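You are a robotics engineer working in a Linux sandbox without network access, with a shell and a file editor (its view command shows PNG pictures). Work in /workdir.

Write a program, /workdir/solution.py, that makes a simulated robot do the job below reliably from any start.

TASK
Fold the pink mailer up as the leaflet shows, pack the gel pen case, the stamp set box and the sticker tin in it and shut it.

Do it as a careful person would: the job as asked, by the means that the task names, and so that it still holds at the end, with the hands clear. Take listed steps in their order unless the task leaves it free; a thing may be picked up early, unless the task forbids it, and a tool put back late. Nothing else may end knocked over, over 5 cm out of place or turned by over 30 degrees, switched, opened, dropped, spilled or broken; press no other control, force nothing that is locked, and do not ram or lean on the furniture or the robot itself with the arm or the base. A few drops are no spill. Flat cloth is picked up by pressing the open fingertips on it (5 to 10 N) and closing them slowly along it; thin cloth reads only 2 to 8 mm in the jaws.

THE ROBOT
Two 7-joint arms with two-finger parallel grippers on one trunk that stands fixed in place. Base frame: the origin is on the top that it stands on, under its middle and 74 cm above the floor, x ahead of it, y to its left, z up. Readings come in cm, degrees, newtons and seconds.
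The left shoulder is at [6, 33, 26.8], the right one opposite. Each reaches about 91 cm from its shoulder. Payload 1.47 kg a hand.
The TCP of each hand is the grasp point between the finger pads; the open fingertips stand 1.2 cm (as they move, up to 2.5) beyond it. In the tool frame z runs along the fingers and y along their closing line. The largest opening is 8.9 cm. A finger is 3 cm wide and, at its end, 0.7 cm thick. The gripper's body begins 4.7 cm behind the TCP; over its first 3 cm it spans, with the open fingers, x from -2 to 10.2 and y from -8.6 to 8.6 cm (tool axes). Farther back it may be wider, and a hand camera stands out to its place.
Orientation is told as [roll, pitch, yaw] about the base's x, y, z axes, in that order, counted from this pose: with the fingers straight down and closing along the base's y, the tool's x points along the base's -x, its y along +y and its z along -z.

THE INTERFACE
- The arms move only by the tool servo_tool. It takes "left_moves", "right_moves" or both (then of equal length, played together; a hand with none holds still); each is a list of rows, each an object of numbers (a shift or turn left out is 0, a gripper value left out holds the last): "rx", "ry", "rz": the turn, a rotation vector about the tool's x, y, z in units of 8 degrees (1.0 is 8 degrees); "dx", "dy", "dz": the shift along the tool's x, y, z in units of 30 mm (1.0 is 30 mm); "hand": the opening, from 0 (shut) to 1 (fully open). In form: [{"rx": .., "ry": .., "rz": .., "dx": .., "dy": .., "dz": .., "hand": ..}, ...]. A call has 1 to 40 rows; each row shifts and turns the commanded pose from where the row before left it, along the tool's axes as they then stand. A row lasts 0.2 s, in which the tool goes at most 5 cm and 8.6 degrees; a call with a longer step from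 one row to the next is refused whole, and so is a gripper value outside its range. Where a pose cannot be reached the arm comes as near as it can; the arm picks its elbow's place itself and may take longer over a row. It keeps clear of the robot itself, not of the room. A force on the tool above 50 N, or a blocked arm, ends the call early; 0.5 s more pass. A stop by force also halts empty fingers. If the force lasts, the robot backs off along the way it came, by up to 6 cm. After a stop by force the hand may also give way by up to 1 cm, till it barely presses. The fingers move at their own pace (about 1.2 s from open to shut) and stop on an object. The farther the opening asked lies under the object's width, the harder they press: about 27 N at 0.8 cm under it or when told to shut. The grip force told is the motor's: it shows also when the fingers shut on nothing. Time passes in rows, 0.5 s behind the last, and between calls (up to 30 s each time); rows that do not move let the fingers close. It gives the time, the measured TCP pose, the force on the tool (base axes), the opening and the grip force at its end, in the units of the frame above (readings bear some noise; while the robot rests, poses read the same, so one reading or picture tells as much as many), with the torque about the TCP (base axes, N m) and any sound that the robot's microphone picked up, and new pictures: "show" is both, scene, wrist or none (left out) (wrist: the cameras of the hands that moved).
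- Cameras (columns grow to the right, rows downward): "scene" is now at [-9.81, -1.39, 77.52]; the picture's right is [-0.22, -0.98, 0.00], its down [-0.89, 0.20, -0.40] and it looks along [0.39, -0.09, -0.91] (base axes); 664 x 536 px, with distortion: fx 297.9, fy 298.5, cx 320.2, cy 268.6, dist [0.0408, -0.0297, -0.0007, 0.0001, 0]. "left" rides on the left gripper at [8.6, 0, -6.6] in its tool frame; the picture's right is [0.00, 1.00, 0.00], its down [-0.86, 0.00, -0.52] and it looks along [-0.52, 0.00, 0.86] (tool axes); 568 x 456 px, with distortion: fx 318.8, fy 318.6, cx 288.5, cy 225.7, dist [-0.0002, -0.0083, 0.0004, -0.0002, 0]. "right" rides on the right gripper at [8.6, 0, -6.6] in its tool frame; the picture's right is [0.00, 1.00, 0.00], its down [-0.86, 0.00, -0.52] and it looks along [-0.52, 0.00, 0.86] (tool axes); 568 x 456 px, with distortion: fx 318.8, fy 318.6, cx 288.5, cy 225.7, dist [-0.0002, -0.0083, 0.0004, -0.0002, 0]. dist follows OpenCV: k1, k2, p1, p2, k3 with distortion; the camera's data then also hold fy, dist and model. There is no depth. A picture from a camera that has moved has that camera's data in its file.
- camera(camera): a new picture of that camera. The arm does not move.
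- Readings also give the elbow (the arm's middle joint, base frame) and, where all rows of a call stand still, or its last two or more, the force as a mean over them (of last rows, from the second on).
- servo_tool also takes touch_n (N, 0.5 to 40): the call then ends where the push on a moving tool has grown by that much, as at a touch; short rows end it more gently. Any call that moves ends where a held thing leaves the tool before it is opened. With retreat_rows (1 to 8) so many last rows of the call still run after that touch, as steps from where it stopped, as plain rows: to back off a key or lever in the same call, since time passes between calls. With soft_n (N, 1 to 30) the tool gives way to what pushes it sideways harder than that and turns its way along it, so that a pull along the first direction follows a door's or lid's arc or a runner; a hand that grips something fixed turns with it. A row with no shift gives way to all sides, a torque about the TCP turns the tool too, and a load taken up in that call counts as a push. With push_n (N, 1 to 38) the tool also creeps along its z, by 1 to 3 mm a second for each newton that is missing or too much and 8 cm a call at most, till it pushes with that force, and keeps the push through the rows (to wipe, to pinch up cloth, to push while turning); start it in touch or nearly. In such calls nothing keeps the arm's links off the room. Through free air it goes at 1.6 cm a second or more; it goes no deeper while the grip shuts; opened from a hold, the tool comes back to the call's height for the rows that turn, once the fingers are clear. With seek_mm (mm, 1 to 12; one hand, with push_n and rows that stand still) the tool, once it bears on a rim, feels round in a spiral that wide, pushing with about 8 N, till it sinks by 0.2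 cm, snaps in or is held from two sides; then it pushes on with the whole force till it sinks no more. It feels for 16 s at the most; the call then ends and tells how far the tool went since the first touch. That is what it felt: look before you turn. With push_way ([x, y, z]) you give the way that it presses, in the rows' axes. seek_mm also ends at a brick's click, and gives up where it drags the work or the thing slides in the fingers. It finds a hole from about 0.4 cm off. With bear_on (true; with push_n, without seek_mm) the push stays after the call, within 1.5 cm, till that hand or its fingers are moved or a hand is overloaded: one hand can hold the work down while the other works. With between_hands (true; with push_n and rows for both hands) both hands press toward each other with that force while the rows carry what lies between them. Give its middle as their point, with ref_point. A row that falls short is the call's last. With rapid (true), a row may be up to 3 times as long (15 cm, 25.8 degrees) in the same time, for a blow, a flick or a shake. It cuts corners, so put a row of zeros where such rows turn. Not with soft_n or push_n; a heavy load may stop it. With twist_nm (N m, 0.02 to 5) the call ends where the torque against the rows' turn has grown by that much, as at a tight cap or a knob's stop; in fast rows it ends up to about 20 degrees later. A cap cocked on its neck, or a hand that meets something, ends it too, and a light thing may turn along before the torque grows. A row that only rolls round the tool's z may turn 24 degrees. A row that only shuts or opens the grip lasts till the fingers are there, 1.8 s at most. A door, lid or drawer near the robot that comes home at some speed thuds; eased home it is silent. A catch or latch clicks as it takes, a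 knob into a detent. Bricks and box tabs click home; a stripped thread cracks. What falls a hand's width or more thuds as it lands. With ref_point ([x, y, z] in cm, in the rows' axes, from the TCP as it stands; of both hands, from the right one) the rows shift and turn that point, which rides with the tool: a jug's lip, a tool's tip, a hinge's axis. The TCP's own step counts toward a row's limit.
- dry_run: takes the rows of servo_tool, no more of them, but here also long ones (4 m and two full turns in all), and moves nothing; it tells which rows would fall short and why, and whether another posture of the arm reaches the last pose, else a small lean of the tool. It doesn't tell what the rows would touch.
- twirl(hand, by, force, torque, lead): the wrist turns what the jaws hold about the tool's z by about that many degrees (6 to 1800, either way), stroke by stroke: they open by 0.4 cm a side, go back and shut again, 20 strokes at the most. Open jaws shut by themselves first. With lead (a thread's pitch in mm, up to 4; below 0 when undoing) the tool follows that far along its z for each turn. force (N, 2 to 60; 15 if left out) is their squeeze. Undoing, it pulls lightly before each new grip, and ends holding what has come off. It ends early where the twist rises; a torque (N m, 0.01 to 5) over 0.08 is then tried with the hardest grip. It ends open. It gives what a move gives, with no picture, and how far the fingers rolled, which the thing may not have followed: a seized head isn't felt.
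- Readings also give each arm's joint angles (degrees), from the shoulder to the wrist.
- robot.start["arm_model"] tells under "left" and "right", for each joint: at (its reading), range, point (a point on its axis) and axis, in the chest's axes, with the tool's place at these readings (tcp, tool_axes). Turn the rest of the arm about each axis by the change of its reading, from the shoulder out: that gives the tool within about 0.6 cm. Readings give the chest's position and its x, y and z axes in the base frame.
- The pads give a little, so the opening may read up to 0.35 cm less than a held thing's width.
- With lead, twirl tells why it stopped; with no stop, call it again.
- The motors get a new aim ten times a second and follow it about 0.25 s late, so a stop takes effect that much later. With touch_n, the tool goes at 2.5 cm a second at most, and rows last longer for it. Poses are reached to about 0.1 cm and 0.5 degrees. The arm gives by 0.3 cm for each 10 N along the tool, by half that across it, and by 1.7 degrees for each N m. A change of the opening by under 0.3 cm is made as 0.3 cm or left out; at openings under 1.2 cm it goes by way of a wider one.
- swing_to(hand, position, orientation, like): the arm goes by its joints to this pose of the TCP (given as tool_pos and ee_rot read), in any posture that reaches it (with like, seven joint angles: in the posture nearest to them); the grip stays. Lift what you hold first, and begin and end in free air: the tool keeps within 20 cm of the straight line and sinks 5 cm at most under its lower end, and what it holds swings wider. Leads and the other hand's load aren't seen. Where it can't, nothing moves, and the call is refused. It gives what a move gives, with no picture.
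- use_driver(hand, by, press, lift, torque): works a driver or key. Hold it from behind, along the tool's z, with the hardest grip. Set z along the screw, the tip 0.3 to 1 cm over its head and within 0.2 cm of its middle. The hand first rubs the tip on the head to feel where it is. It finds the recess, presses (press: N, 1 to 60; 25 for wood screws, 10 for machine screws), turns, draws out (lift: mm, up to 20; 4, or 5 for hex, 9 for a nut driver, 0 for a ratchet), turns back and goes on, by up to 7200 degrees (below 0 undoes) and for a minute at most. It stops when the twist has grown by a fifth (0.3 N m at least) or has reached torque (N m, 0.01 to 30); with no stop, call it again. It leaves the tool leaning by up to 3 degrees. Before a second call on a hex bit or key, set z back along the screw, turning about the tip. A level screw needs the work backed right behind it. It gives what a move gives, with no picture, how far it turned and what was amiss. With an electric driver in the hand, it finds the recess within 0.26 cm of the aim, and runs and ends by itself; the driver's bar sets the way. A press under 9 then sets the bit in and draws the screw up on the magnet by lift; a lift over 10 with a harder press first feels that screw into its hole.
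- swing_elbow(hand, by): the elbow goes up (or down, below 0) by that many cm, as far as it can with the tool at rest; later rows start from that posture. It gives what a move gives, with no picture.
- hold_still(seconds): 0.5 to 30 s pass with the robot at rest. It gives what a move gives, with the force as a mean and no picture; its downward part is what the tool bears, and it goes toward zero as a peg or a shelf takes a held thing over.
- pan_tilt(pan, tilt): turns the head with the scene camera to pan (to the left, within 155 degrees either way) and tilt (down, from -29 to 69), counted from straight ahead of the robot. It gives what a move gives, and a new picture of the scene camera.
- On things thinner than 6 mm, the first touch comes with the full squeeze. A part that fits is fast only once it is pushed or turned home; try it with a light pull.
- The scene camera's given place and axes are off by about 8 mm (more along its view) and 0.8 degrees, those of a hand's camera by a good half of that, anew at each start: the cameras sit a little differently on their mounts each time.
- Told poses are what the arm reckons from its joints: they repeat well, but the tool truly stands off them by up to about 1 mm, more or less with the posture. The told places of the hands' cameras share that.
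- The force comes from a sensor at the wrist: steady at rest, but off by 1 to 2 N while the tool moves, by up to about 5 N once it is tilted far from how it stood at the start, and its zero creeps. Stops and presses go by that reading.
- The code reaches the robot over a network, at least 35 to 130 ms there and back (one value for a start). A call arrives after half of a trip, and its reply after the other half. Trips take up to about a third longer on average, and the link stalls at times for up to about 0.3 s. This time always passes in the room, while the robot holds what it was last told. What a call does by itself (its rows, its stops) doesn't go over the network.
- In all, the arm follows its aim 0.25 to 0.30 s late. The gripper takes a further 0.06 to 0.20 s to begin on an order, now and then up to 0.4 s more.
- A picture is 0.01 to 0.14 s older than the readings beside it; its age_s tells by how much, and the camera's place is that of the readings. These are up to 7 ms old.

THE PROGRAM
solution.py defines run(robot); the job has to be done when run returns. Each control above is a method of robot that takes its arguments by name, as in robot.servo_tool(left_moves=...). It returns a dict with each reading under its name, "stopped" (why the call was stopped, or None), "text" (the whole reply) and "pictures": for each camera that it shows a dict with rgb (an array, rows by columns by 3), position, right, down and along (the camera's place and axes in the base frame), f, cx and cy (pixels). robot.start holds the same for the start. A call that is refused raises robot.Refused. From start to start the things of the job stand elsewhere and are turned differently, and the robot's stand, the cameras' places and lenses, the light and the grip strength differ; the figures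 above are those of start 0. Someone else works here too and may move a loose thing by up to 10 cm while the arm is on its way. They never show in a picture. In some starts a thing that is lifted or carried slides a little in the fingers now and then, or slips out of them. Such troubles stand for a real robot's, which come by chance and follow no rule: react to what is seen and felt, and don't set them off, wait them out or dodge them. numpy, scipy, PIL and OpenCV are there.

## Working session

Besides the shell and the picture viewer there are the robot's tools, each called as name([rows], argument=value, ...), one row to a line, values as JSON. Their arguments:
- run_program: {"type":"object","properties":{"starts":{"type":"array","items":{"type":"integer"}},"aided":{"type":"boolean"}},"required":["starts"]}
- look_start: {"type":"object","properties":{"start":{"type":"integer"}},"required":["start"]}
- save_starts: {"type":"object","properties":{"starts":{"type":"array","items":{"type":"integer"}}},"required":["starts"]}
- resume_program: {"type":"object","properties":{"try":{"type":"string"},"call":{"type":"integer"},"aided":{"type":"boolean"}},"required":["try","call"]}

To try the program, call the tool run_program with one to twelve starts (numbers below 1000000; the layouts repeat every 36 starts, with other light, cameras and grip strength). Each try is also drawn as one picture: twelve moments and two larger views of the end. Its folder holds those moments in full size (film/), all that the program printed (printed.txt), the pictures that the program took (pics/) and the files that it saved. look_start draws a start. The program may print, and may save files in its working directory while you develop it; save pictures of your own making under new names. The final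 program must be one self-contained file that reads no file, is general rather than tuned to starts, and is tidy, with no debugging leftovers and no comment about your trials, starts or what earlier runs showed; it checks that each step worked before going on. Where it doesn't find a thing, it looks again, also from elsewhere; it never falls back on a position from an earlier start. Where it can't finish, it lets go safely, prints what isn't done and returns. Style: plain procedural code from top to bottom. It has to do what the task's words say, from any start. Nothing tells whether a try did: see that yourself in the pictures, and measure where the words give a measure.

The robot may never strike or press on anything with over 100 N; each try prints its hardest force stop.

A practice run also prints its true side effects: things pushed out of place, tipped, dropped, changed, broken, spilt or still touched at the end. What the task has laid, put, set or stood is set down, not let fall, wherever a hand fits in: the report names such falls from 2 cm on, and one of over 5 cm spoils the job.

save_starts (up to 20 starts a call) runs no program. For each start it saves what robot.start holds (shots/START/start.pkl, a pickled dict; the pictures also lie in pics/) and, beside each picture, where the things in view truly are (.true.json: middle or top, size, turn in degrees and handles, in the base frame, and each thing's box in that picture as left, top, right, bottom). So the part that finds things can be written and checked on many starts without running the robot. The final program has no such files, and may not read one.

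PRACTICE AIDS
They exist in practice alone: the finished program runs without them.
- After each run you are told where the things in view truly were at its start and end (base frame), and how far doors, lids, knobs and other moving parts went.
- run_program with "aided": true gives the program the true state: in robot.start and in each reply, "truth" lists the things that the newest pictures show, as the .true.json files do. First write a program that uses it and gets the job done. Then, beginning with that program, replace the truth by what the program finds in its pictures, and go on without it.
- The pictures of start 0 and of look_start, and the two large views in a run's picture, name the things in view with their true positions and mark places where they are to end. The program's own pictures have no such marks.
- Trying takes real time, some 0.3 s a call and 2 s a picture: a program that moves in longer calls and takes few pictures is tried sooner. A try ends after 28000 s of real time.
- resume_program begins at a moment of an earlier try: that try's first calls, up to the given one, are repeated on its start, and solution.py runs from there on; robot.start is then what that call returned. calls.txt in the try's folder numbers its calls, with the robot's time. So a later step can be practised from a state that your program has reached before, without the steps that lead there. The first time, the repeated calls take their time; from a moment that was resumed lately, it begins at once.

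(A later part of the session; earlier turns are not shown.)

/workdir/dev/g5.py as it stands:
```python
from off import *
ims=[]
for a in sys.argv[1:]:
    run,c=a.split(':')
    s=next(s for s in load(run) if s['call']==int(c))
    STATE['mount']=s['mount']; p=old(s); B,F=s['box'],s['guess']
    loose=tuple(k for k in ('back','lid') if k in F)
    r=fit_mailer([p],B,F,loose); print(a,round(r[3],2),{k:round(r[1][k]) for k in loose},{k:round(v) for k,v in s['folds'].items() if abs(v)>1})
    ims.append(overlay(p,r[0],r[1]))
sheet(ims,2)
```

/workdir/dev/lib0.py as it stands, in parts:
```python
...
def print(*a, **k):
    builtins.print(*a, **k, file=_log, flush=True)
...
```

```bash
cd /workdir/dev; python3 g5.py 118_start589386:86 118_start589386:109 118_start589386:135 118_start589386:160; cd ..; python3 -c "
from PIL import Image
ims=[Image.open(f'runs/118_start589386/film/{n}.png').convert('RGB') for n in ('07_157s','08_207s','09_246s','10_306s')]
w,h=ims[0].size; print(w,h)
s=Image.new('RGB',(2*w,2*h))
for i,m in enumerate(ims): s.paste(m,(i%2*w,i//2*h))
s.save('v/b.png')"; cat src/f_plan.py
```

```text
118_start589386:86 0.94 {} {'front': 90}
118_start589386:109 0.85 {'back': 55} {'front': 85, 'left front ear': -1, 'back': 61, 'right outer': 1, 'left outer': -2, 'right back ear': 1, 'right wing': 1}
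118_start589386:135 0.82 {'back': 50} {'front': 83, 'left front ear': -1, 'back': 58, 'right back ear': 1, 'right wing': 1}
118_start589386:160 0.48 {'back': 67} {'front': 80, 'right front ear': -2, 'right outer': 2, 'left front ear': -1, 'back': 17, 'left outer': -6, 'right back ear': 1, 'lid': -1}
640 400
# ---------------------------------------------------------------- choosing where to work

COLUMNS = np.array([(6.0, 33.0, 6.3), (6.0, -33.0, 6.3), (-7.0, 0.0, 5.5)])
COARSE_HAND = np.array([(0, 0, 1.2, 1.6), (0, 3, -6.5, 3.2), (0, -3, -6.5, 3.2), (8.8, 0, -6.8, 3.0), (0, 0, -13, 5.5), (0, 0, -25, 5.2)])
STEPS = np.array([1.5, 1.5, 6.0])
# For each stage: the panels that lie flat, and how far forward the floor needs the table under it.
FLAT, WALLED, FORMED = ('floor', 'outer', 'inner', 'back', 'wing', 'tuck'), ('floor', 'outer', 'inner'), ('floor',)
BORNE = {FLAT: 0.0, WALLED: 3.5, FORMED: 4.5}


def inside_table(dark):
    """How far each spot is inside the table's edges. They are square to each other, and the dark floor shows beyond them."""
    cells = plane(MAP_CORNER, MAP_SIZE, 1.0, 0.0)[..., :2]

    def edge(angle, floor):
        out = cells @ [cos(angle), sin(angle)]
        steps = np.correlate(np.histogram(out[floor], np.arange(0.5, 120))[0], np.repeat([-1, 1], 4))
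        return steps.max(), np.argmax(steps) + 4.0 - out

    longest = max(range(360), key=lambda angle: edge(angle, dark)[0])
    inside = np.full(dark.shape, 100.0)
    for angle in longest + np.arange(0, 360, 90):
        step, gap = edge(angle, dark & (inside > 1))
        if step > 50:
            inside = np.minimum(inside, gap)
    return inside


def map_room(pictures, B):
    """Notes how far each spot of the table is from its edge and from the low and the tall things on it."""
    seen, pink, dark, table = (layer > 0.5 for layer in map_layers(pictures))
    cells = plane(MAP_CORNER, MAP_SIZE, 1.0, 0.0)
    blank = np.zeros(seen.shape, np.uint8)
    for corners in BLANK_OUTLINES:
        cv2.fillPoly(blank, [np.round(apply(B, [(*p, 0) for p in corners])[:, 1::-1] - MAP_CORNER[::-1]).astype(np.int32)], 1)
    STATE['room'] = {'table': inside_table(dark & (cells[..., 0] > -5))}
    things = (STATE['room']['table'] > 1) & seen & ~table & ~dark & ~ndimage.binary_dilation(blank, iterations=3)
    things = ndimage.binary_opening(things, np.ones((2, 2)))
    low = np.min([np.linalg.norm(cells - I[:3, 3], axis=-1) for I in STATE['items'].values()], 0) < 12
    for name, mask in (('low', things & low), ('tall', things & ~low)):
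        mask[0, 0] = True
        mask = ndimage.binary_fill_holes(ndimage.binary_closing(mask, iterations=2) | mask)
        STATE['room'][name] = ndimage.distance_transform_edt(~mask) - ndimage.distance_transform_edt(mask)


def room(name, points):
    cells = (points[..., :2] - MAP_CORNER).reshape(-1, 2).T
    return ndimage.map_coordinates(STATE['room'][name], cells, order=1, mode='nearest').reshape(points.shape[:-1])


def column_gap(points):
    return np.min([np.hypot(points[..., 0] - x, points[..., 1] - y) - radius for x, y, radius in COLUMNS], 0)


def leeway(hand, frames, way, shortest=SHORTEST):
    """For each frame, the least room (cm) that the arm has along a way: to its limits, the robot and the things around."""
    least = np.full(len(frames), np.inf)
    radii = COARSE_HAND[:, 3]
    for T, _ in way:
        poses = frames @ T
        length, balls = stretch(hand, poses), carried(poses, COARSE_HAND[:, :3])
        gaps = [column_gap(balls) - radii - 3] + [np.hypot(np.maximum(room(name, balls), 0), np.maximum(balls[..., 2] - top, 0)) - radii + 1.5
                                                   for name, top in (('low', 1.5), ('tall', 8))]
        apart = np.min(np.linalg.norm((balls - shoulder(OTHER[hand]))[..., :2], axis=-1) - 9.7 - 1.6 * radii, 1)
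        least = np.min([least, apart, LONGEST + 1 - length, length - shortest, (174 - np.abs(wrist_roll(hand, poses))) / 5, *np.min(gaps, 2)], 0)
    return least


def worry(gap, wanted=3.0):
    return np.maximum(wanted - gap, 0) ** 2 + 25 * np.maximum(-gap, 0)


def unease(hand, frames, way, shortest=SHORTEST):
    return worry(leeway(hand, frames, sided(hand, way), shortest))


def lying_points(names):
    """Points round the edges of those panels whose names hold one of these words."""
    numbers = [number for number, name in enumerate(PANELS) if any(word in name for word in names)]
    return RIM_POINTS[np.isin(RIM_PANEL, numbers), 0][::6]


def item_gap(points):
    return np.min([np.linalg.norm(np.maximum(np.abs(apply(inverse(I), points)[..., :2]) - np.array(ITEMS[name][0][:2]) / 2, 0), axis=-1)
                   for name, I in STATE['items'].items()], 0)


def crowding(frames, names):
    """How badly these panels, lying flat, would run into things, or the floor over the table's edge.
    For a toll, the side walls alone may lie over the rim of the items' board."""
    points = carried(frames, lying_points(names))
    corners = carried(frames, [(x, y, 0) for x in (-HALF_DEPTH, BORNE[names]) for y in (-HALF_WIDTH, HALF_WIDTH)])
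    low, tall = room('low', points).min(1), room('tall', points).min(1)
    cost = worry(np.minimum(low, tall) - 0.5, 2.0)
    if names == WALLED:
        cost = np.minimum(cost, 6 + worry(np.min([low + 4.5, item_gap(points).min(1), tall], 0) - 0.5, 2.0))
    return 2 * cost + worry(room('table', corners).min(1), 2.0)


def lifting_choices():
    """Props on the floor for the helping hand, each with the place, nearly in line, where the leading hand pushes on the front edge."""
    return [(prop([-2.9, y, CARD], turn(Z, back) @ leaning(lean)), 3.5 - y)
            for lean in (35, 48) for y in (4.5, 8.0, 1.0) for back in (30, 5, 55)]


def tipping_choices():
    """Props on the back wall for the helping hand, well to the side of the leading hand."""
    return [prop([-10.5, max(y, 8 - STATE['pinch']), CARD], turn(Z, back) @ leaning(lean, -Y))
            for lean, back, y in ((40, 45, 5), (48, 30, 6), (48, 12, 7.5))]


def lifting_unease(lead, frames):
    leading = {y: unease(lead, frames, [pad(13, y, 0, 3), lifting_way(y)[0], *lifting_way(y)[-3::2]], UPRIGHT_SHORTEST) for y in (2.5, -1.0, -4.5)}
    return np.array([unease(OTHER[lead], frames, [spot]) + leading[y] + 0.2 * k for k, (spot, y) in enumerate(lifting_choices())])


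def tipping_unease(lead, frames):
    way = [(tipped(angle) @ front_pinch(STATE['pinch'])[0], 0) for angle in (0, 90, 138)]
    swept = column_gap(carried(frames, lying_points(('tuck', 'wing', 'back ear', 'inner')))).min(1)
    return (np.array([unease(OTHER[lead], frames, [spot] + retreat(spot)[1:]) + k for k, spot in enumerate(tipping_choices())])
            + unease(lead, frames, way, UPRIGHT_SHORTEST) + worry(swept - 0.5, 2.0))


def walls_unease(lead, frames):
    both = ear_way(1, 90, 3)[::6] + TO_BACK_EAR[-1:] + ear_way(-1, 80, 1.5)[::6] + [UNDER_SIDE[1], SIDE_UP[-1], SIDE_OVER[-1]]
    return (unease(lead, frames, both + RIGHTING_BACK[:2] + [front_pinch(STATE['pinch'])])
            + unease(OTHER[lead], frames, both + [front_pinch(), bending_way()[-1]]))


def grasp_leeway(hand, frames):
    """For each grasp and each frame of an item, the room that the arm has, less a toll for the less plain grasps."""
    return np.array([leeway(hand, frames, [(shift(z=z) @ G @ shift(z=-2), 0) for z in (3, 12)]) - 0.7 * (k // 2) for k, G in enumerate(GRASPS)])


def lid_leeway(frames, I):
    """For each grasp on an item and each frame of the mailer, the room between the hand and the tray with its open lid."""
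    balls = np.vstack([apply(I @ G @ shift(z=-2), COARSE_HAND[:, :3]) for G in GRASPS])
    x, y, _ = np.einsum('nji,nkj->ikn', frames[:, :3, :3], balls - frames[:, None, :3, 3])
    gaps = np.hypot(np.maximum(np.abs(x + 3) - 8.5, 0), np.maximum(np.abs(y) - 14.2, 0))
    return (gaps.reshape(len(GRASPS), -1, len(frames)) - COARSE_HAND[:, 3:]).min(1)


def closing_unease(lead, frames):
    wing = [wing_way(-20)[0][k] for k in (1, 2, -1)]
    total = unease(lead, frames, wing + [front_pinch(2), *behind_lid(-20), TUCK_BEND[2], LID_HOME[-1]])
    total += unease(OTHER[lead], frames, wing + [on_rim(9.1, RIM)])
    putting = {hand: grasp_leeway(hand, frames @ flat_pose(0, 0, 90)).reshape(-1, 2, len(frames)).max(1) for hand in HANDS}
    for I in STATE['items'].values():
        by_lid = lid_leeway(frames, I) - 0.5
        taking = {hand: np.minimum(grasp_leeway(hand, I[None]), by_lid).reshape(-1, 2, len(frames)).max(1) for hand in HANDS}
        total += worry(np.max([np.minimum(taking[hand], putting[hand]) for hand in HANDS], (0, 1))) / 2
    return total


def grid_round(B, turns=17):
    """Poses of the mailer round its present one."""
    offsets = np.stack(np.meshgrid(*[np.arange(-n, n + 1) for n in (16, 32, turns)], indexing='ij'), -1)
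    spots = offsets * STEPS + [B[0, 3], B[1, 3], yaw_of(B)]
    frames = np.tile(np.eye(4), (spots.size // 3, 1, 1))
    frames[:, :2, 3] = spots.reshape(-1, 3)[:, :2]
    frames[:, :3, :3] = Rotation.from_euler('z', spots.reshape(-1, 3)[:, 2:], degrees=True).as_matrix()
    return spots, frames


def cheapest_path(spots, toll, cost):
    """The poses from the grid's middle to where the cost, with the tolls on the way there, is least."""
    toll, cost = toll.reshape(spots.shape[:3]), cost.reshape(spots.shape[:3])
    start = tuple(np.array(toll.shape) // 2)
    strides = 0.1 * np.linalg.norm(np.indices((3, 3, 3)) - 1, axis=0)
    total = np.full(toll.shape, 1e9)
    total[start] = 0.0
    for _ in range(60):
        total = np.minimum(total, ndimage.grey_erosion(total, structure=-strides, mode='nearest') + toll)
    cell = np.unravel_index(np.argmin(total + cost + 2 * (total > 0)), total.shape)
    STATE['planned'] = round(total[cell], 1), round(cost[cell], 1)  # dev
    path = [spots[cell]]
    padded = np.pad(total, 1, constant_values=1e9)
    while cell != start:
        near = padded[tuple(slice(c, c + 3) for c in cell)] + strides
        near[1, 1, 1] = 1e9
        cell = tuple(np.array(cell) + np.unravel_index(np.argmin(near), near.shape) - 1)
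        path.append(spots[cell])
    path = np.array(path[::-1])
    path[1:-1] = (path[:-2] + path[1:-1] + path[2:]) / 3
    return [flat_pose(*spot) for spot in path[1:]]


def stage_unease(lead, frames, lying):
    """The unease of the next stage, with an eye on the later ones."""
    cost = closing_unease(lead, frames)
    if lying != FORMED:
        cost = 0.2 * np.minimum(cost, 30) + walls_unease(lead, frames)
    if lying == FLAT:
        cost = 0.2 * np.minimum(cost, 30) + tipping_unease(lead, frames).min(0)
    return cost


def plan_slide(lead, lying):
    """Where to slide the mailer by its front wall for the next stage."""
    spots, frames = grid_round(STATE['box'])
    crowded = crowding(frames, lying)
    toll = 0.05 * (crowded + unease(lead, frames, [front_pinch(STATE['pinch'], angle=LIFTED if lying == FLAT else 90)], UPRIGHT_SHORTEST))
    cost = np.full(len(frames), 1e4)
    cost[toll < 4] = stage_unease(lead, frames[toll < 4], lying)
    x, y, yaw = spots.reshape(-1, 3).T
    askew = (yaw / 25) ** 2 + (np.maximum(33 - x, 0) / 5) ** 2 + (np.maximum(np.abs(y) - 30, 0) / 12) ** 2
    return cheapest_path(spots, toll, cost + crowded + askew)


def starting_unease(lead, frames):
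    return lifting_unease(lead, frames).min(0) + unease(OTHER[lead], frames, LOOKOUT) / 8 + 6 * (SIDE[lead] * frames[:, 1, 3] < 0)


def dragging_leeway(hand, spot):
    """The room that an arm has with its fingertips on a spot of the floor; more than is needed hardly counts."""
    gap = leeway(hand, STATE['box'][None], sided(hand, [spot]))[0]
    return min(gap, 4) + 0.01 * gap - 0.3 * (spot is not ON_FLOOR[0])


def plan_drag(hand, spot):
    """Where to drag the flat blank so that both hands get at it. Dragging does not turn it."""
    spots, frames = grid_round(STATE['box'], 0)
    crowded = crowding(frames, FLAT)
    cost = np.min([starting_unease(lead, frames) for lead in HANDS], 0)
    return cheapest_path(spots, 0.1 * (crowded + unease(hand, frames, [spot])), cost + crowded)
```

View /workdir/v/a.png

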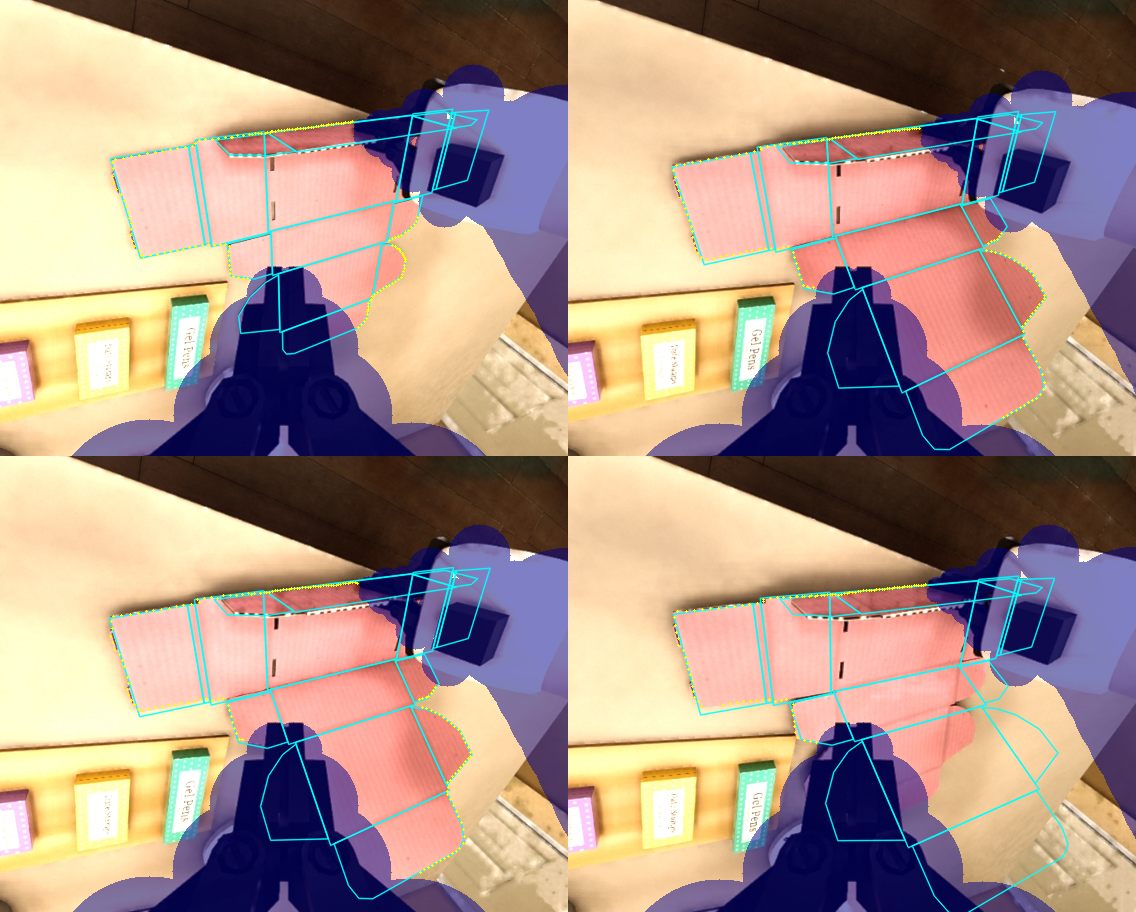

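View /workdir/v/b.png

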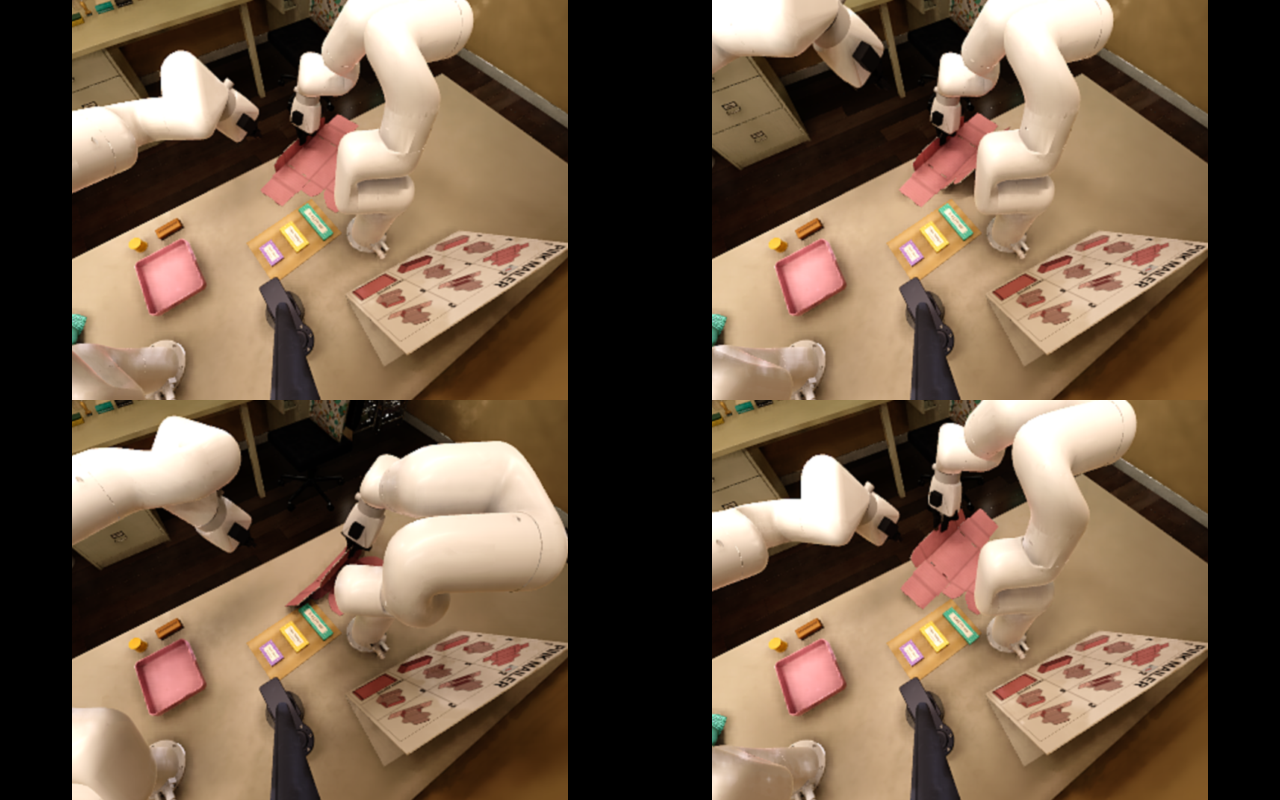

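```bash
cd /workdir; cat src/e_ways.py; grep -n "def lag" -A12 src/b_arm.py; grep -n "def press_down" -A22 src/b_arm.py; grep -h "back=" runs/11[0-8]*/log.txt | grep "true" | awk '{print}' | grep -v " t0)" | grep -v " t1)" | head -40 | cut -c1-170
```

```text
# ---------------------------------------------------------------- the hands' ways round the mailer
# A way is a list of waypoints in the mailer's frame, for the left hand. The right hand takes its mirror image.

MIRROR = np.diag([1.0, -1.0, 1.0, 1.0])
RIM, LIFTED = 7.0, 75
HINGE = np.array([-HALF_DEPTH, 0, 6.89])


def sided(hand, way):
    return way if hand == 'left' else [(MIRROR @ T @ MIRROR, width) for T, width in way]


def leaning(lean, camera=X, ahead=0.0):
    """Tool axes with the wrist leaning out to the side, and perhaps a little to the front."""
    return turn(Y, ahead) @ tool_axes(Z * cos(lean) + Y * sin(lean), camera)


def pokes(points, lean=52, ahead=0.0):
    """Shut fingers that come in from the side."""
    return [fingers_at(point, leaning(lean, X, ahead)) for point in points]


def prop(point, axes):
    """Shut fingers with their lowest corner on a point."""
    return fingers_at(point, axes, 0.0, -np.sign(np.round(axes[2, :2], 3)) * [1.4, 0.6])


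def pad(x, y, z, tilt, width=FULL, lean=0.0):
    """The front finger's tip on a point, the hand closing across the front wall."""
    axes = leaning(lean, Y, tilt)
    return fingers_at([x, y, z], axes, width, (0, width / 2 * np.sign(axes[0, 1])))


def front_pinch(y=4.0, z=3.0, width=0.0, angle=90):
    """Fingers on either side of the front wall, which stands at an angle."""
    T, _ = fingers_at([HALF_DEPTH, y, z], leaning(15, Y), max(width, CARD))
    return about([HALF_DEPTH, 0, CARD / 2], Y, 90 - angle) @ T, width


def straddle(x, y, z, width):
    """Fingers on either side of a side wall."""
    return fingers_at([x, y, z], leaning(0, X, 4), width)


def roller(y, z, lean, width):
    """The inner finger's tip on a point, the hand closing across a side wall."""
    axes = leaning(lean, X, 4)
    return fingers_at([0.5, y, z], axes, width, (0, -np.sign(axes[1, 1]) * width / 2))


def on_rim(y, z):
    return fingers_at([0, y, z], leaning(20, Y), FULL, (-1.5, 0))


def edges(points, y=2.0, edge=-1, ahead=6):
    """The rear (-1) or front (1) lower corner of shut fingers on points (x, z)."""
    axes = leaning(50, X, ahead)
    return [fingers_at([x, y, z], axes, 0.0, (1.5 * edge, -0.65 * np.sign(axes[2, 1]))) for x, z in points]


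LOOKOUT = pokes([(6, 17, 22)], 25)
WING_VIEW, LID_VIEW = pokes([(-6, 21, 19)], 42), pokes([(0, 22, 15)], 50)
LOOKOUTS = LOOKOUT + pokes([(12, 18, 28)], 15) + pokes([(8, 6, 36)], 0)
OVERLOOKS = [fingers_at(point, leaning(15, -Y)) for point in ([-4, 11, 24], [16, 8, 20])]
ON_FLOOR = [fingers_at([0, 0, CARD], leaning(0), 7.0), fingers_at([0, 6, CARD], leaning(20, Y), 7.0, (1.5, 0))]


def lifting_way(y):
    """The front finger goes under the half raised front wall, carries its edge up and ends astride the wall."""
    y = min(y + 5, 4)
    way = [pad(13.5, y, 2, 15), pad(13, y, 0.25, 15)]
    for angle in (8, 16, 24, 32, 42, 52, 62, 73):
        x, z = HALF_DEPTH + 0.15 * sin(angle) + WALL * cos(angle), 0.15 - 0.15 * cos(angle) + WALL * sin(angle)
        bite, lag = np.interp(angle, [32, 50], [0.5, 0.1]), np.interp(angle, [8, 42, 73], [0.7, 0.9, 3.4])
        way.append(pad(x - bite - lag * sin(15) / cos(15), y, max(0.25, z - lag), 15, lean=np.interp(angle, [42, 73], [0, 15])))
    return way + [pad(6.75, y, 2.85, 15, 1.5, 15), front_pinch(y, angle=LIFTED)]


def tipped(angle):
    """How the front wall moves when the floor is tipped over the back crease and the wall is kept nearly upright."""
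    return (shift(z=-np.interp(angle, [60, 90], [0, 0.15])) @ about([-HALF_DEPTH, 0, CARD / 2], -Y, angle)
            @ about([HALF_DEPTH, 0, CARD / 2], -Y, min(5, angle / 9) - angle))


def retreat(spot):
    """From a prop on the back wall, out past the tipped floor."""
    return [(shift(*offset) @ spot[0], 0.0) for offset in ((-0.5, 0.5, 1.7), (-2.2, 7.7, 10.8), (-4, 15, 20))]


def ear_way(end, wall, up):
    """Round an ear of the front (1) or back (-1) wall, which stands at an angle, folding it in."""
    sweep = [(-2.6 if end > 0 else -3.3, 13.3), (1.0, 13.1), (3.5, 11.6), (5.2, 9.6), (5.0, 7.5), (4.0, 5.9), (2.9, 5.2)]
    return pokes([(end * (HALF_DEPTH + up * cos(wall) - inside * sin(wall)), y,
                   CARD / 2 + up * sin(wall) + max(0, inside - 1.5) * cos(wall)) for inside, y in sweep])


TO_FRONT_EAR = pokes([(8.4, 16, 11)])
TO_BACK_EAR = pokes([(1, 6, 3), (0, 9, 3.5), (0, 12, 5), (-1, 17.5, 4), (-9.5, 17.5, 3)])
FROM_BACK_EAR = pokes([(-2, 5.4, 3), (-1.2, 5.4, 9), (0, 17.5, 11)])
RIGHTING_BACK = pokes([(-15, 17.5, 12), (-15, 12.8, 12), (-6, 12.8, 13.5), (-11, 12.8, 13.5), (-11, 17.5, 13.5), (0, 17.5, 13)])
UNDER_SIDE = [roller(26, 11, 42, 0), roller(25, 2.8, 42, 0), roller(21.6, 2.8, 42, 0)]
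SIDE_UP = [roller(9.7 + 12.3 * cos(a), 12.3 * sin(a), 43, np.interp(a, [10, 85], [0, 5.0])) for a in (25, 40, 55, 70, 85)]
SIDE_OVER = [roller(*row) for row in (
    (9.0, 11.0, 40, 5.0), (7.4, 10.0, 30, 4.8), (6.6, 8.8, 20, 4.6), (6.5, 7.0, 10, 4.5), (6.5, 5.8, 0, 4.4), (6.5, 4.2, 0, 3.9),
    (6.5, 2.3, 0, 3.5), (6.8, 1.9, 0, 3.1), *[(9.8 - width, 0.95, 0, width) for width in np.arange(2.8, 1.2, -0.3)], (8.75, 0.95, 0, 1.0))]
SIDE_AGAIN = [roller(*row) for row in (
    (14, 14, 50, 7.0), (14, 8.6, 50, 7.0), (10, 8.6, 50, 7.0), (7.8, 9.6, 50, 7.0), (6.2, 10, 50, 7.0), (6.6, 8.5, 40, 5.2), (6.5, 7.0, 20, 4.5))] + SIDE_OVER[4:]


def wing_way(lid):
    """Round a wing of the lid, which leans forward by an angle, folding it in; and the way out again.
    The push begins low down and far out, where it bends the wing's crease sooner than the lid's."""
    sweep = [(7, 19, 5.6), (-3.6, 19, 2.7), (-3.6, 12.5, 2.7), (0, 12.5, 2.7), (1.8, 11.7, 2.9), (3.2, 10.5, 3.8), (4.6, 8.6, 5.0),
             (4.8, 6.3, 5.6), (3.6, 4.6, 5.6), (2.0, 3.8, 5.6)]
    out = [(5.7, 4.5, 5.6), (8.2, 7, 5.6), (8.7, 17, 5.6)]
    return [pokes(apply(about(HINGE, Y, lid), HINGE + part)) for part in (sweep, out)]


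def bending_way():
    """Against the lid's inside, bending it back."""
    spots = [apply(about(HINGE, Y, angle), HINGE + [1.7, 3.8, 6.5]) for angle in (0, -20, -40, -62)]
    return pokes([(1, 15, 14), (0, 3.8, 13.4)] + spots, ahead=18)


def lid_spot(lid, along):
    """A point (x, z) on the lid's outside."""
    return apply(about(HINGE, Y, lid), HINGE + [-CARD / 2, 0, along])[::2]


def behind_lid(lid):
    return [edges([lid_spot(lid - 15, 9.5)], y, 1, 0)[0] for y in (19, 6)]


TUCK_BEND = edges([(9.5, 7.3), (9.45, 4.5), (9.35, 1.7), (8.75, 2.6), (7.9, 4.0), (6.9, 5.8), (5.8, 7.4), (4.4, 7.8)])
TUCK_ROUND = edges([(6.5, 7.6), (10, 8), (10.5, 14), (6.3, 14.5)])
TUCK_IN = edges([(6.3, 12), (5.6, 10.9), (4.5, 10.6), (3.1, 10.7), (3.3, 9.6), (3.8, 8.4), (4.3, 7.5)])
LID_HOME = edges([lid_spot(a, 10) for a in (58, 70, 78, 85, 90, 91.5)], 2, 1, 0)


def item_grasp(end, lean, back):
    """Fingers across an item, in the frame under its middle, with the camera over one end and the wrist leaning to the other."""
    axes = tool_axes(Z * cos(lean) - end * X * sin(lean), end * X)
    return pose([-end * back, 0, 0.4 + 1.5 * sin(lean)], axes)


GRASPS = [item_grasp(end, lean, back) for lean, back in ((0, 0.0), (20, 0.0), (20, 2.4)) for end in (1, -1)]


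[208s c104] look r ok 0.61 moved(-0.1 -0.1 -1) back=81 | true (-0.1 -0.0 z0.8 y2 t4) back=79
[191s c99] look r ok 0.66 moved(-0.0 -0.2 -0) back=81 | true (-0.2 0.1 z0.6 y1 t3) back=79
[198s c100] look r ok 0.59 moved(-0.1 -0.3 -2) back=79 | true (0.2 0.0 z1.1 y1 t6) lo=6 back=79
[205s c104] look r ok 0.64 moved(-0.1 -0.1 -1) back=78 | true (-0.1 -0.0 z0.7 y2 t4) back=79
[224s c112] look r ok 0.67 moved(-0.1 -0.2 -1) back=81 | true (-0.0 -0.2 z0.6 y1 t3) back=79
[213s c109] look r ok 0.69 moved(-0.2 0.1 -0) back=81 | true (-0.0 -0.3 z0.8 y1 t4) back=79
[194s c94] look r ok 0.62 moved(-0.1 -0.1 -1) back=79 | true (0.2 -0.3 z1.0 y2 t5) lo=5 back=79
[197s c102] look r ok 0.58 moved(-0.1 -0.1 -2) back=82 | true (0.3 -0.2 z1.2 y2 t6) lo=6 back=79
[203s c101] look r ok 0.75 moved(-0.1 -0.1 -0) back=81 | true (-0.0 -0.0 z0.6 y2 t3) back=79
[198s c101] look r ok 0.71 moved(0.0 -0.2 -0) back=80 | true (-0.1 0.1 z0.6 y1 t3) back=79
[253s c137] look r ok 0.58 moved(-0.1 -0.4 -1) back=81 | true (0.1 0.0 z1.1 y1 t6) lo=6 back=79
[195s c100] look r ok 0.62 moved(-0.1 -0.4 -1) back=79 | true (0.0 0.1 z1.0 y2 t5) lo=5 back=79
[461s c278] look r BAD 0.08 moved(0.0 0.0 0) back=0 front=52 | true (-10.9 0.1 z5.8 y-2 t58) lfe=-24 front=10 lo=-18
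[463s c280] look r BAD 0.11 moved(0.0 0.0 0) back=0 front=52 | true (-10.9 0.1 z5.8 y-2 t58) lfe=-24 lo=-18 front=10
[466s c282] look r BAD 0.28 moved(0.0 0.0 0) back=0 front=52 | true (-10.9 0.1 z5.8 y-2 t58) lfe=-24 lo=-18 front=10 back=56
[471s c286] look r BAD 0.07 moved(0.0 0.0 0) back=0 front=52 | true (-10.9 0.1 z5.8 y-2 t58) lfe=-24 front=10 lo=-18
[473s c288] look r BAD 0.10 moved(0.0 0.0 0) back=0 front=52 | true (-10.9 0.1 z5.8 y-2 t58) lfe=-24 lo=-18 front=10
[475s c290] look r BAD 0.07 moved(0.0 0.0 0) back=0 front=52 | true (-10.9 0.1 z5.8 y-2 t58) lfe=-24 lo=-18 front=10 back=56
[480s c294] look r BAD 0.06 moved(0.0 0.0 0) back=0 front=52 | true (-10.9 0.1 z5.8 y-2 t58) lfe=-24 front=10 lo=-18
[482s c296] look r BAD 0.11 moved(0.0 0.0 0) back=0 front=52 | true (-10.9 0.1 z5.8 y-2 t58) lfe=-24 lo=-18 front=10
[484s c298] look r BAD 0.28 moved(0.0 0.0 0) back=0 front=52 | true (-10.9 0.1 z5.8 y-2 t58) lfe=-24 lo=-18 front=10 back=56
[489s c302] look r BAD 0.06 moved(0.0 0.0 0) back=0 front=52 | true (-10.9 0.1 z5.8 y-2 t58) lfe=-24 front=10 lo=-18
[491s c304] look r BAD 0.11 moved(0.0 0.0 0) back=0 front=52 | true (-10.9 0.1 z5.8 y-2 t58) lfe=-24 lo=-18 front=10
[494s c306] look r BAD 0.05 moved(0.0 0.0 0) back=0 front=52 | true (-10.9 0.1 z5.8 y-2 t58) lfe=-24 lo=-18 front=10 back=56
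[214s c108] look r ok 0.60 moved(-0.1 -0.2 -1) back=79 | true (-0.0 0.1 z0.8 y2 t4) lo=4 back=79
[259s c139] look r ok 0.77 moved(-0.1 -0.2 -1) back=81 | true (-0.2 0.0 z0.7 y1 t3) back=79
[189s c94] look l ok 0.76 moved(-0.1 0.2 0) back=80 | true (0.0 -0.1 z0.5 y-1 t2) back=79
[270s c139] look r ok 0.69 moved(-0.0 -0.1 -1) back=81 | true (0.1 -0.1 z0.7 y1 t3) back=79
[236s c125] look r ok 0.62 moved(-0.2 0.0 -1) back=82 | true (0.0 -0.2 z0.9 y2 t4) lo=4 back=79
[261s c131] look r ok 0.83 moved(-0.1 -0.1 -0) back=80 | true (-0.0 0.1 z0.5 y1 t2) back=79
[274s c146] look r ok 0.82 moved(0.0 -0.2 -0) back=80 | true (0.0 0.1 z0.6 y1 t2) back=78
[220s c104] look l ok 0.61 moved(-0.1 0.1 1) back=82 | true (-0.1 0.1 z0.9 y-2 t5) ro=5 back=79
[241s c110] look r ok 0.63 moved(-0.2 -0.3 -2) back=80 | true (0.0 -0.1 z1.0 y2 t5) lo=5 back=79
[237s c123] look l ok 0.82 moved(0.1 -0.1 -0) back=63 | true (0.1 0.1 z0.4 y-0 t3) lfe=-17 back=64
[248s c127] look l ok 0.86 moved(-0.1 0.1 0) back=62 | true (0.1 0.1 z0.4 y-1 t2) lfe=-17 back=64
[213s c100] look r ok 0.66 moved(-0.1 -0.3 -1) back=79 | true (-0.1 0.1 z0.7 y2 t3) back=79
[257s c128] look r ok 0.60 moved(-0.2 -0.6 -2) back=79 | true (-0.0 0.2 z1.0 y2 t5) lo=5 back=79
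[246s c123] look r ok 0.56 moved(-0.3 0.1 -2) back=82 | true (0.1 -0.4 z1.3 y2 t7) lo=7 back=79
[263s c143] look r ok 0.57 moved(-0.2 -0.2 -2) back=83 | true (-0.0 -0.1 z1.1 y3 t6) lo=6 back=79
[221s c108] look r ok 0.85 moved(-0.1 -0.1 -0) back=79 | true (0.0 0.0 z0.5 y1 t2) back=79
```

```bash
cd /workdir; cat runs/118_start559/log.txt | cut -c1-200 | head -150
```

```text
[11s c5] survey [0.54, 0.68, 0.55]
[18s c9] survey [0.54, 0.68, 0.55]
[18s c9] == drag
[18s c9] lead right 130 [array([ 43., -59.,  -3.]), array([ 45., -51.,  -3.])] (np.float64(0.8), np.float64(26.1))
[27s c12] look r ok 0.95 moved(-0.1 1.6 1) | true (0.3 0.4 z0.2 y-1 t0)
[36s c19] stopped: stopped in row 3 (right hand): the held thing left the tool; the commanded pose is now the measured one
[39s c21] look r ok 0.96 moved(-0.1 -0.5 2) | true (0.3 0.2 z0.2 y-1 t0)
[39s c21] lead right 26 [array([ 45., -53.,  -0.]), array([ 45., -52.,  -0.])] (np.float64(0.3), np.float64(22.7))
[53s c25] look r ok 0.96 moved(0.6 -0.2 -0) | true (-0.3 0.4 z0.2 y-0 t0)
[57s c27] look r ok 0.95 moved(-0.7 -0.2 0) | true (0.3 0.6 z0.2 y-0 t0)
[60s c29] look l ok 0.97 moved(0.6 0.4 -1) | true (-0.2 0.2 z0.2 y0 t0)
[64s c31] look l ok 0.96 moved(-0.0 0.1 0) | true (-0.2 0.0 z0.2 y-0 t0)
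[64s c31] calibrated 4 0.96 {'left': array([ 0.1,  0. , -0.2, -0.5, -0.2,  0. ]), 'right': array([-0.2, -0.5,  1.2,  0. , -0.6,  0.3])}
[64s c31] == raise_front right
[64s c31]   pin 12 3 3.0 -4.5
[71s c34] look r ok 0.95 moved(-0.0 0.1 0) | true (-0.1 -0.1 z0.2 y-0 t0)
[81s c43] look r ok 0.92 moved(0.0 -0.1 0) | true (-0.1 -0.1 z0.2 y-0 t0)
[88s c49]   edge force 11.1 1.37
[100s c54] plan tuck 0 [] (np.float64(0.0), np.float64(11.6))
[100s c54] == raise_back right
[108s c57] look l ok 0.95 moved(0.3 -0.5 0) | true (-0.2 0.0 z0.2 y-1 t0)
[108s c57]   pin back 2
[131s c71]   tip 110 0.48 [0. 1. 5.]
[132s c72]   tip 120 0.48 [ 0. -1.  5.]
[133s c73]   tip 130 0.48 [-1.  1.  6.]
[151s c79] look l ok 0.94 moved(-0.0 0.3 0) back=60 | true (-0.2 0.0 z0.5 y-1 t3) back=63
[151s c79] plan inner 16 [array([ 50., -29.,   6.])] (np.float64(1.8), np.float64(12.9))
[157s c80]   tilt 0.0
[163s c83] look l ok 0.93 moved(-0.1 -0.1 -0) back=60 | true (-0.1 -0.0 z0.5 y-0 t3) back=63
[163s c83] == fold_ears left
[185s c90] look l ok 0.95 moved(-0.0 -0.0 0) back=66 | true (-0.1 -0.0 z0.5 y-0 t3) back=69
[185s c90] == take_front left
[201s c100] look r ok 0.90 moved(-0.1 -0.1 -1) back=66 | true (-0.0 0.1 z0.5 y0 t3) back=69
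[201s c100] == fold_ears right
[225s c108] look r ok 0.91 moved(0.1 -0.1 0) back=74 | true (-0.0 0.2 z0.5 y1 t3) back=76
[225s c108] == take_ears right
[236s c114] short: left 3.9 [ 40.8  77.9   5.1  17.2  14.   82.3 137.6] ['can: row 2 (row 2: the arm is stretched; short by 1.0 cm and 0.0 degrees)']
[243s c122]   pressed 12 7 0.08 0.84
[244s c123] == bend_lid_back left
[247s c125] look l ok 0.93 moved(-0.1 0.5 2) back=86 | true (-0.2 -0.1 z0.3 y0 t1) front=82 back=85
[261s c132]   pressed 4 4 0.1 0.56
[263s c135] look l ok 0.87 moved(-0.0 0.1 -0) back=89 lid=-21 | true (-0.2 -0.2 z0.2 y-1 t0) back=88 lid=-19
[263s c135] == roll_side left
[272s c141]   side share 0.7
[272s c141]   sticks out 22915 91
[272s c141]   sticks out 5337 0
[281s c144] side left width 0.32 clicks 0
[299s c159]   clicks 0
[312s c164] side left width 0.32 clicks 0
[330s c180]   clicks 0
[344s c185] side left width 0.32 clicks 0
[362s c201]   clicks 0
[363s c203] TROUBLE anew the tabs of the left side have not clicked home
[363s c203] == take_anew right
[373s c210] look r ok 0.76 moved(-0.0 -0.7 -1) back=76 front=52 | true (-0.1 0.2 z0.2 y1 t0) lt=16 lo=6
[373s c210] == take_front right
[386s c216] plan inner 0 [] (np.float64(0.0), np.float64(11.3))
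[386s c216] == fold_ears left
[391s c218] look l ok 0.68 moved(0.2 0.4 -0) back=74 lid=-20 | true (-0.3 -0.2 z0.2 y0 t0) back=71 lid=-18
[391s c218] == take_front left
[408s c228] look r ok 0.95 moved(0.1 -0.3 -1) back=69 lid=-17 | true (-0.2 0.2 z0.2 y1 t0) lo=6 back=70 lt=16 lid=-17
[408s c228] == fold_ears right
[415s c231] look r ok 0.94 moved(0.0 0.1 0) back=72 lid=-16 | true (-0.3 0.1 z0.2 y1 t0) lo=6 back=73 lt=16 lid=-16
[415s c231] == take_ears right
[417s c232] short: left 1.5 [ 47.1  79.8 -17.7  21.2  34.5  75.2 133.1] ['can: row 4 (row 4: the arm is stretched; short by 0.3 cm and 3.0 degrees)']
[426s c237] short: left 2.8 [ 46.3  76.1 -15.2  19.4  31.1  79.5 135.2] ['can: row 3 (row 3: the arm is stretched; short by 2.7 cm and 0.0 degrees)']
[431s c243]   pressed 12 8 0.08 1.14
[432s c244] == bend_lid_back left
[436s c246] look l ok 0.74 moved(-0.1 0.7 -0) back=85 lid=-21 | true (-0.2 -0.3 z0.2 y0 t0) back=81 lid=-16
[456s c259]   pressed 4 11 0.09 0.86
[458s c262] look l ok 0.76 moved(-0.1 0.0 -0) back=88 lid=-23 | true (-0.1 -0.3 z0.2 y0 t0) front=92 back=84 lid=-20
[458s c262] == roll_side left
[467s c268]   side share 0.7
[467s c268]   sticks out 22373 99
[467s c268]   sticks out 5205 0
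[476s c270] stopped: stopped in row 23 (left hand): the held thing left the tool; the commanded pose is now the measured one
[477s c271] stopped: stopped in row 1 (left hand): the held thing left the tool; the commanded pose is now the measured one
[479s c272] stopped: stopped in row 1 (left hand): the held thing left the tool; the commanded pose is now the measured one
[480s c273] stopped: stopped in row 1 (left hand): the held thing left the tool; the commanded pose is now the measured one
[486s c274] side left width 4.72 clicks 0
[495s c277] stopped: stopped in row 3 (left hand): the held thing left the tool; the commanded pose is now the measured one
[508s c281] side left width 0.97 clicks 0
[523s c293]   clicks 0
[537s c298] side left width 0.97 clicks 0
[553s c311]   clicks 0
[555s c313] TROUBLE anew the tabs of the left side have not clicked home
[555s c313] == take_anew right
[565s c320] look r ok 0.76 moved(-0.2 -0.2 0) back=77 front=54 | true (-0.0 0.2 z0.2 y0 t0) li=66 lt=40 lo=51
[565s c320] == take_front right
[577s c326] plan inner 0 [] (np.float64(0.0), np.float64(11.4))
[577s c326] == fold_ears left
[582s c328] look l ok 0.58 moved(0.2 0.3 0) back=69 lid=-19 | true (-0.2 0.0 z0.2 y-0 t0) back=69 li=66 lo=51
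[582s c328] == take_front left
[601s c337] untwist right [ 13.  26. -47.  90.  38.  90. -44.] [-27.  19.   2.  65.  23. 104. -25.]
[606s c341] look r ok 0.91 moved(0.1 -0.2 -1) back=69 lid=-19 | true (-0.2 0.2 z0.2 y1 t1) li=66 lo=51 lt=40 back=69 lid=-18
[606s c341] == fold_ears right
[613s c344] look r ok 0.94 moved(0.0 0.0 0) back=74 lid=-17 | true (-0.3 0.2 z0.2 y0 t0) li=66 lo=51 lt=40 back=74 lid=-16
[613s c344] == take_ears right
[614s c345] short: left 1.3 [ 48.   80.1 -25.4  21.2  42.6  77.  130.8] ['can: row 4 (row 4: the arm is stretched; short by 0.3 cm and 3.0 degrees)']
[624s c350] short: left 3.6 [ 47.3  74.5 -18.8  23.8  35.4  78.6 132.2] ['can: row 2 (row 2: the arm is stretched; short by 0.9 cm and 0.0 degrees)']
[632s c360]   pressed 12 10 -0.03 1.1
[633s c361] == bend_lid_back left
[637s c363] look l ok 0.60 moved(-0.1 0.2 -1) back=85 lid=-20 | true (-0.3 -0.0 z0.2 y1 t0) back=82 lid=-16
[653s c372]   pressed 4 8 0.07 0.84
[655s c375] look l ok 0.58 moved(-0.1 -0.1 0) back=87 lid=-23 | true (-0.2 -0.0 z0.2 y0 t0) front=92 back=85 lid=-20
[655s c375] == roll_side left
[665s c381]   side share 0.65
[665s c381]   sticks out 22892 0
[665s c381]   sticks out 4981 0
[671s c383] stopped: stopped in row 16 (left hand): the force on the tool passed its limit at 57 N (the readings are from after the stop); the commanded pose is now the measured one
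[671s c383] TROUBLE anew the left hand could not go its way
[671s c383] == take_anew right
[684s c393] look r ok 0.78 moved(-0.0 -0.6 -0) back=76 front=54 | true (-0.0 0.3 z0.2 y1 t0) li=49 lt=50 lo=48
[684s c393] == take_front right
[697s c399] plan inner 1 [array([ 51., -29.,   8.])] (np.float64(0.1), np.float64(10.6))
[703s c400]   tilt 0.0
[705s c403] look l ok 0.57 moved(0.3 0.4 0) back=70 lid=-20 | true (-0.3 -0.1 z0.2 y0 t0) back=69 li=48 lo=48
[705s c403] == fold_ears left
[707s c405] look l ok 0.57 moved(-0.0 0.0 -0) back=70 lid=-19 | true (-0.2 -0.2 z0.2 y0 t0) back=69 li=48 lo=48
[707s c405] == take_front left
[724s c415] look r ok 0.91 moved(0.0 -0.4 -1) back=69 lid=-18 | true (-0.3 0.2 z0.2 y1 t0) li=53 lo=44 lt=54 back=69 lid=-18
[724s c415] == fold_ears right
[731s c418] look r ok 0.91 moved(0.0 -0.1 0) back=72 lid=-18 | true (-0.2 0.3 z0.2 y1 t0) li=53 lo=44 lt=54 back=72 lid=-16
[731s c418] == take_ears right
[733s c419] short: left 1.2 [ 48.   78.2 -23.3  25.7  41.6  73.3 133.6] ['can: row 4 (row 4: the arm is stretched; short by 0.3 cm and 3.0 degrees)']
[742s c424] short: left 1.9 [ 45.9  72.9 -14.4  24.4  31.4  77.3 137.1] ['can: row 3 (row 3: the arm is stretched; short by 1.8 cm and 0.0 degrees)']
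[749s c432]   pressed 12 11 0.1 1.22
[750s c433] == bend_lid_back left
[754s c435] look l ok 0.59 moved(-0.2 0.3 -0) back=82 lid=-20 | true (-0.2 -0.0 z0.2 y0 t0) back=80 lid=-17
[770s c444]   pressed 4 6 0.08 0.94
[772s c447] look l ok 0.58 moved(-0.1 -0.1 0) back=85 lid=-22 | true (-0.2 0.1 z0.2 y0 t0) back=84 lid=-20
[786s c461]   pressed 4 14 0.03 0.63
[788s c464] look l ok 0.56 moved(0.0 0.0 -0) back=89 lid=-23 | true (-0.3 -0.1 z0.2 y1 t0) front=92 back=87 lid=-20
[788s c464] == roll_side left
[797s c470]   side share 0.5
[797s c470]   sticks out 22530 0
[797s c470]   sticks out 5022 0
[804s c472] stopped: stopped in row 17 (left hand): the force on the tool passed its limit at 57 N (the readings are from after the stop); the commanded pose is now the measured one
[804s c472] TROUBLE anew the left hand could not go its way
[804s c472] == take_anew right
[817s c482] look r ok 0.76 moved(-0.1 -0.6 -0) back=76 front=55 | true (-0.1 0.2 z0.2 y1 t0) li=34 lt=57 lo=48
[817s c482] == take_front right
[831s c488] plan inner 0 [] (np.float64(0.0), np.float64(12.1))
[831s c488] == fold_ears left
[835s c490] look l ok 0.58 moved(0.3 0.2 1) back=72 lid=-20 | true (-0.3 -0.1 z0.2 y0 t0) back=72 li=34 lo=48
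[835s c490] == take_front left
[854s c500] look r ok 0.91 moved(0.1 -0.4 -1) back=69 lid=-18 | true (-0.3 0.2 z0.2 y1 t0) li=33 lo=47 lt=57 back=70 lid=-18
[854s c500] == fold_ears right
```

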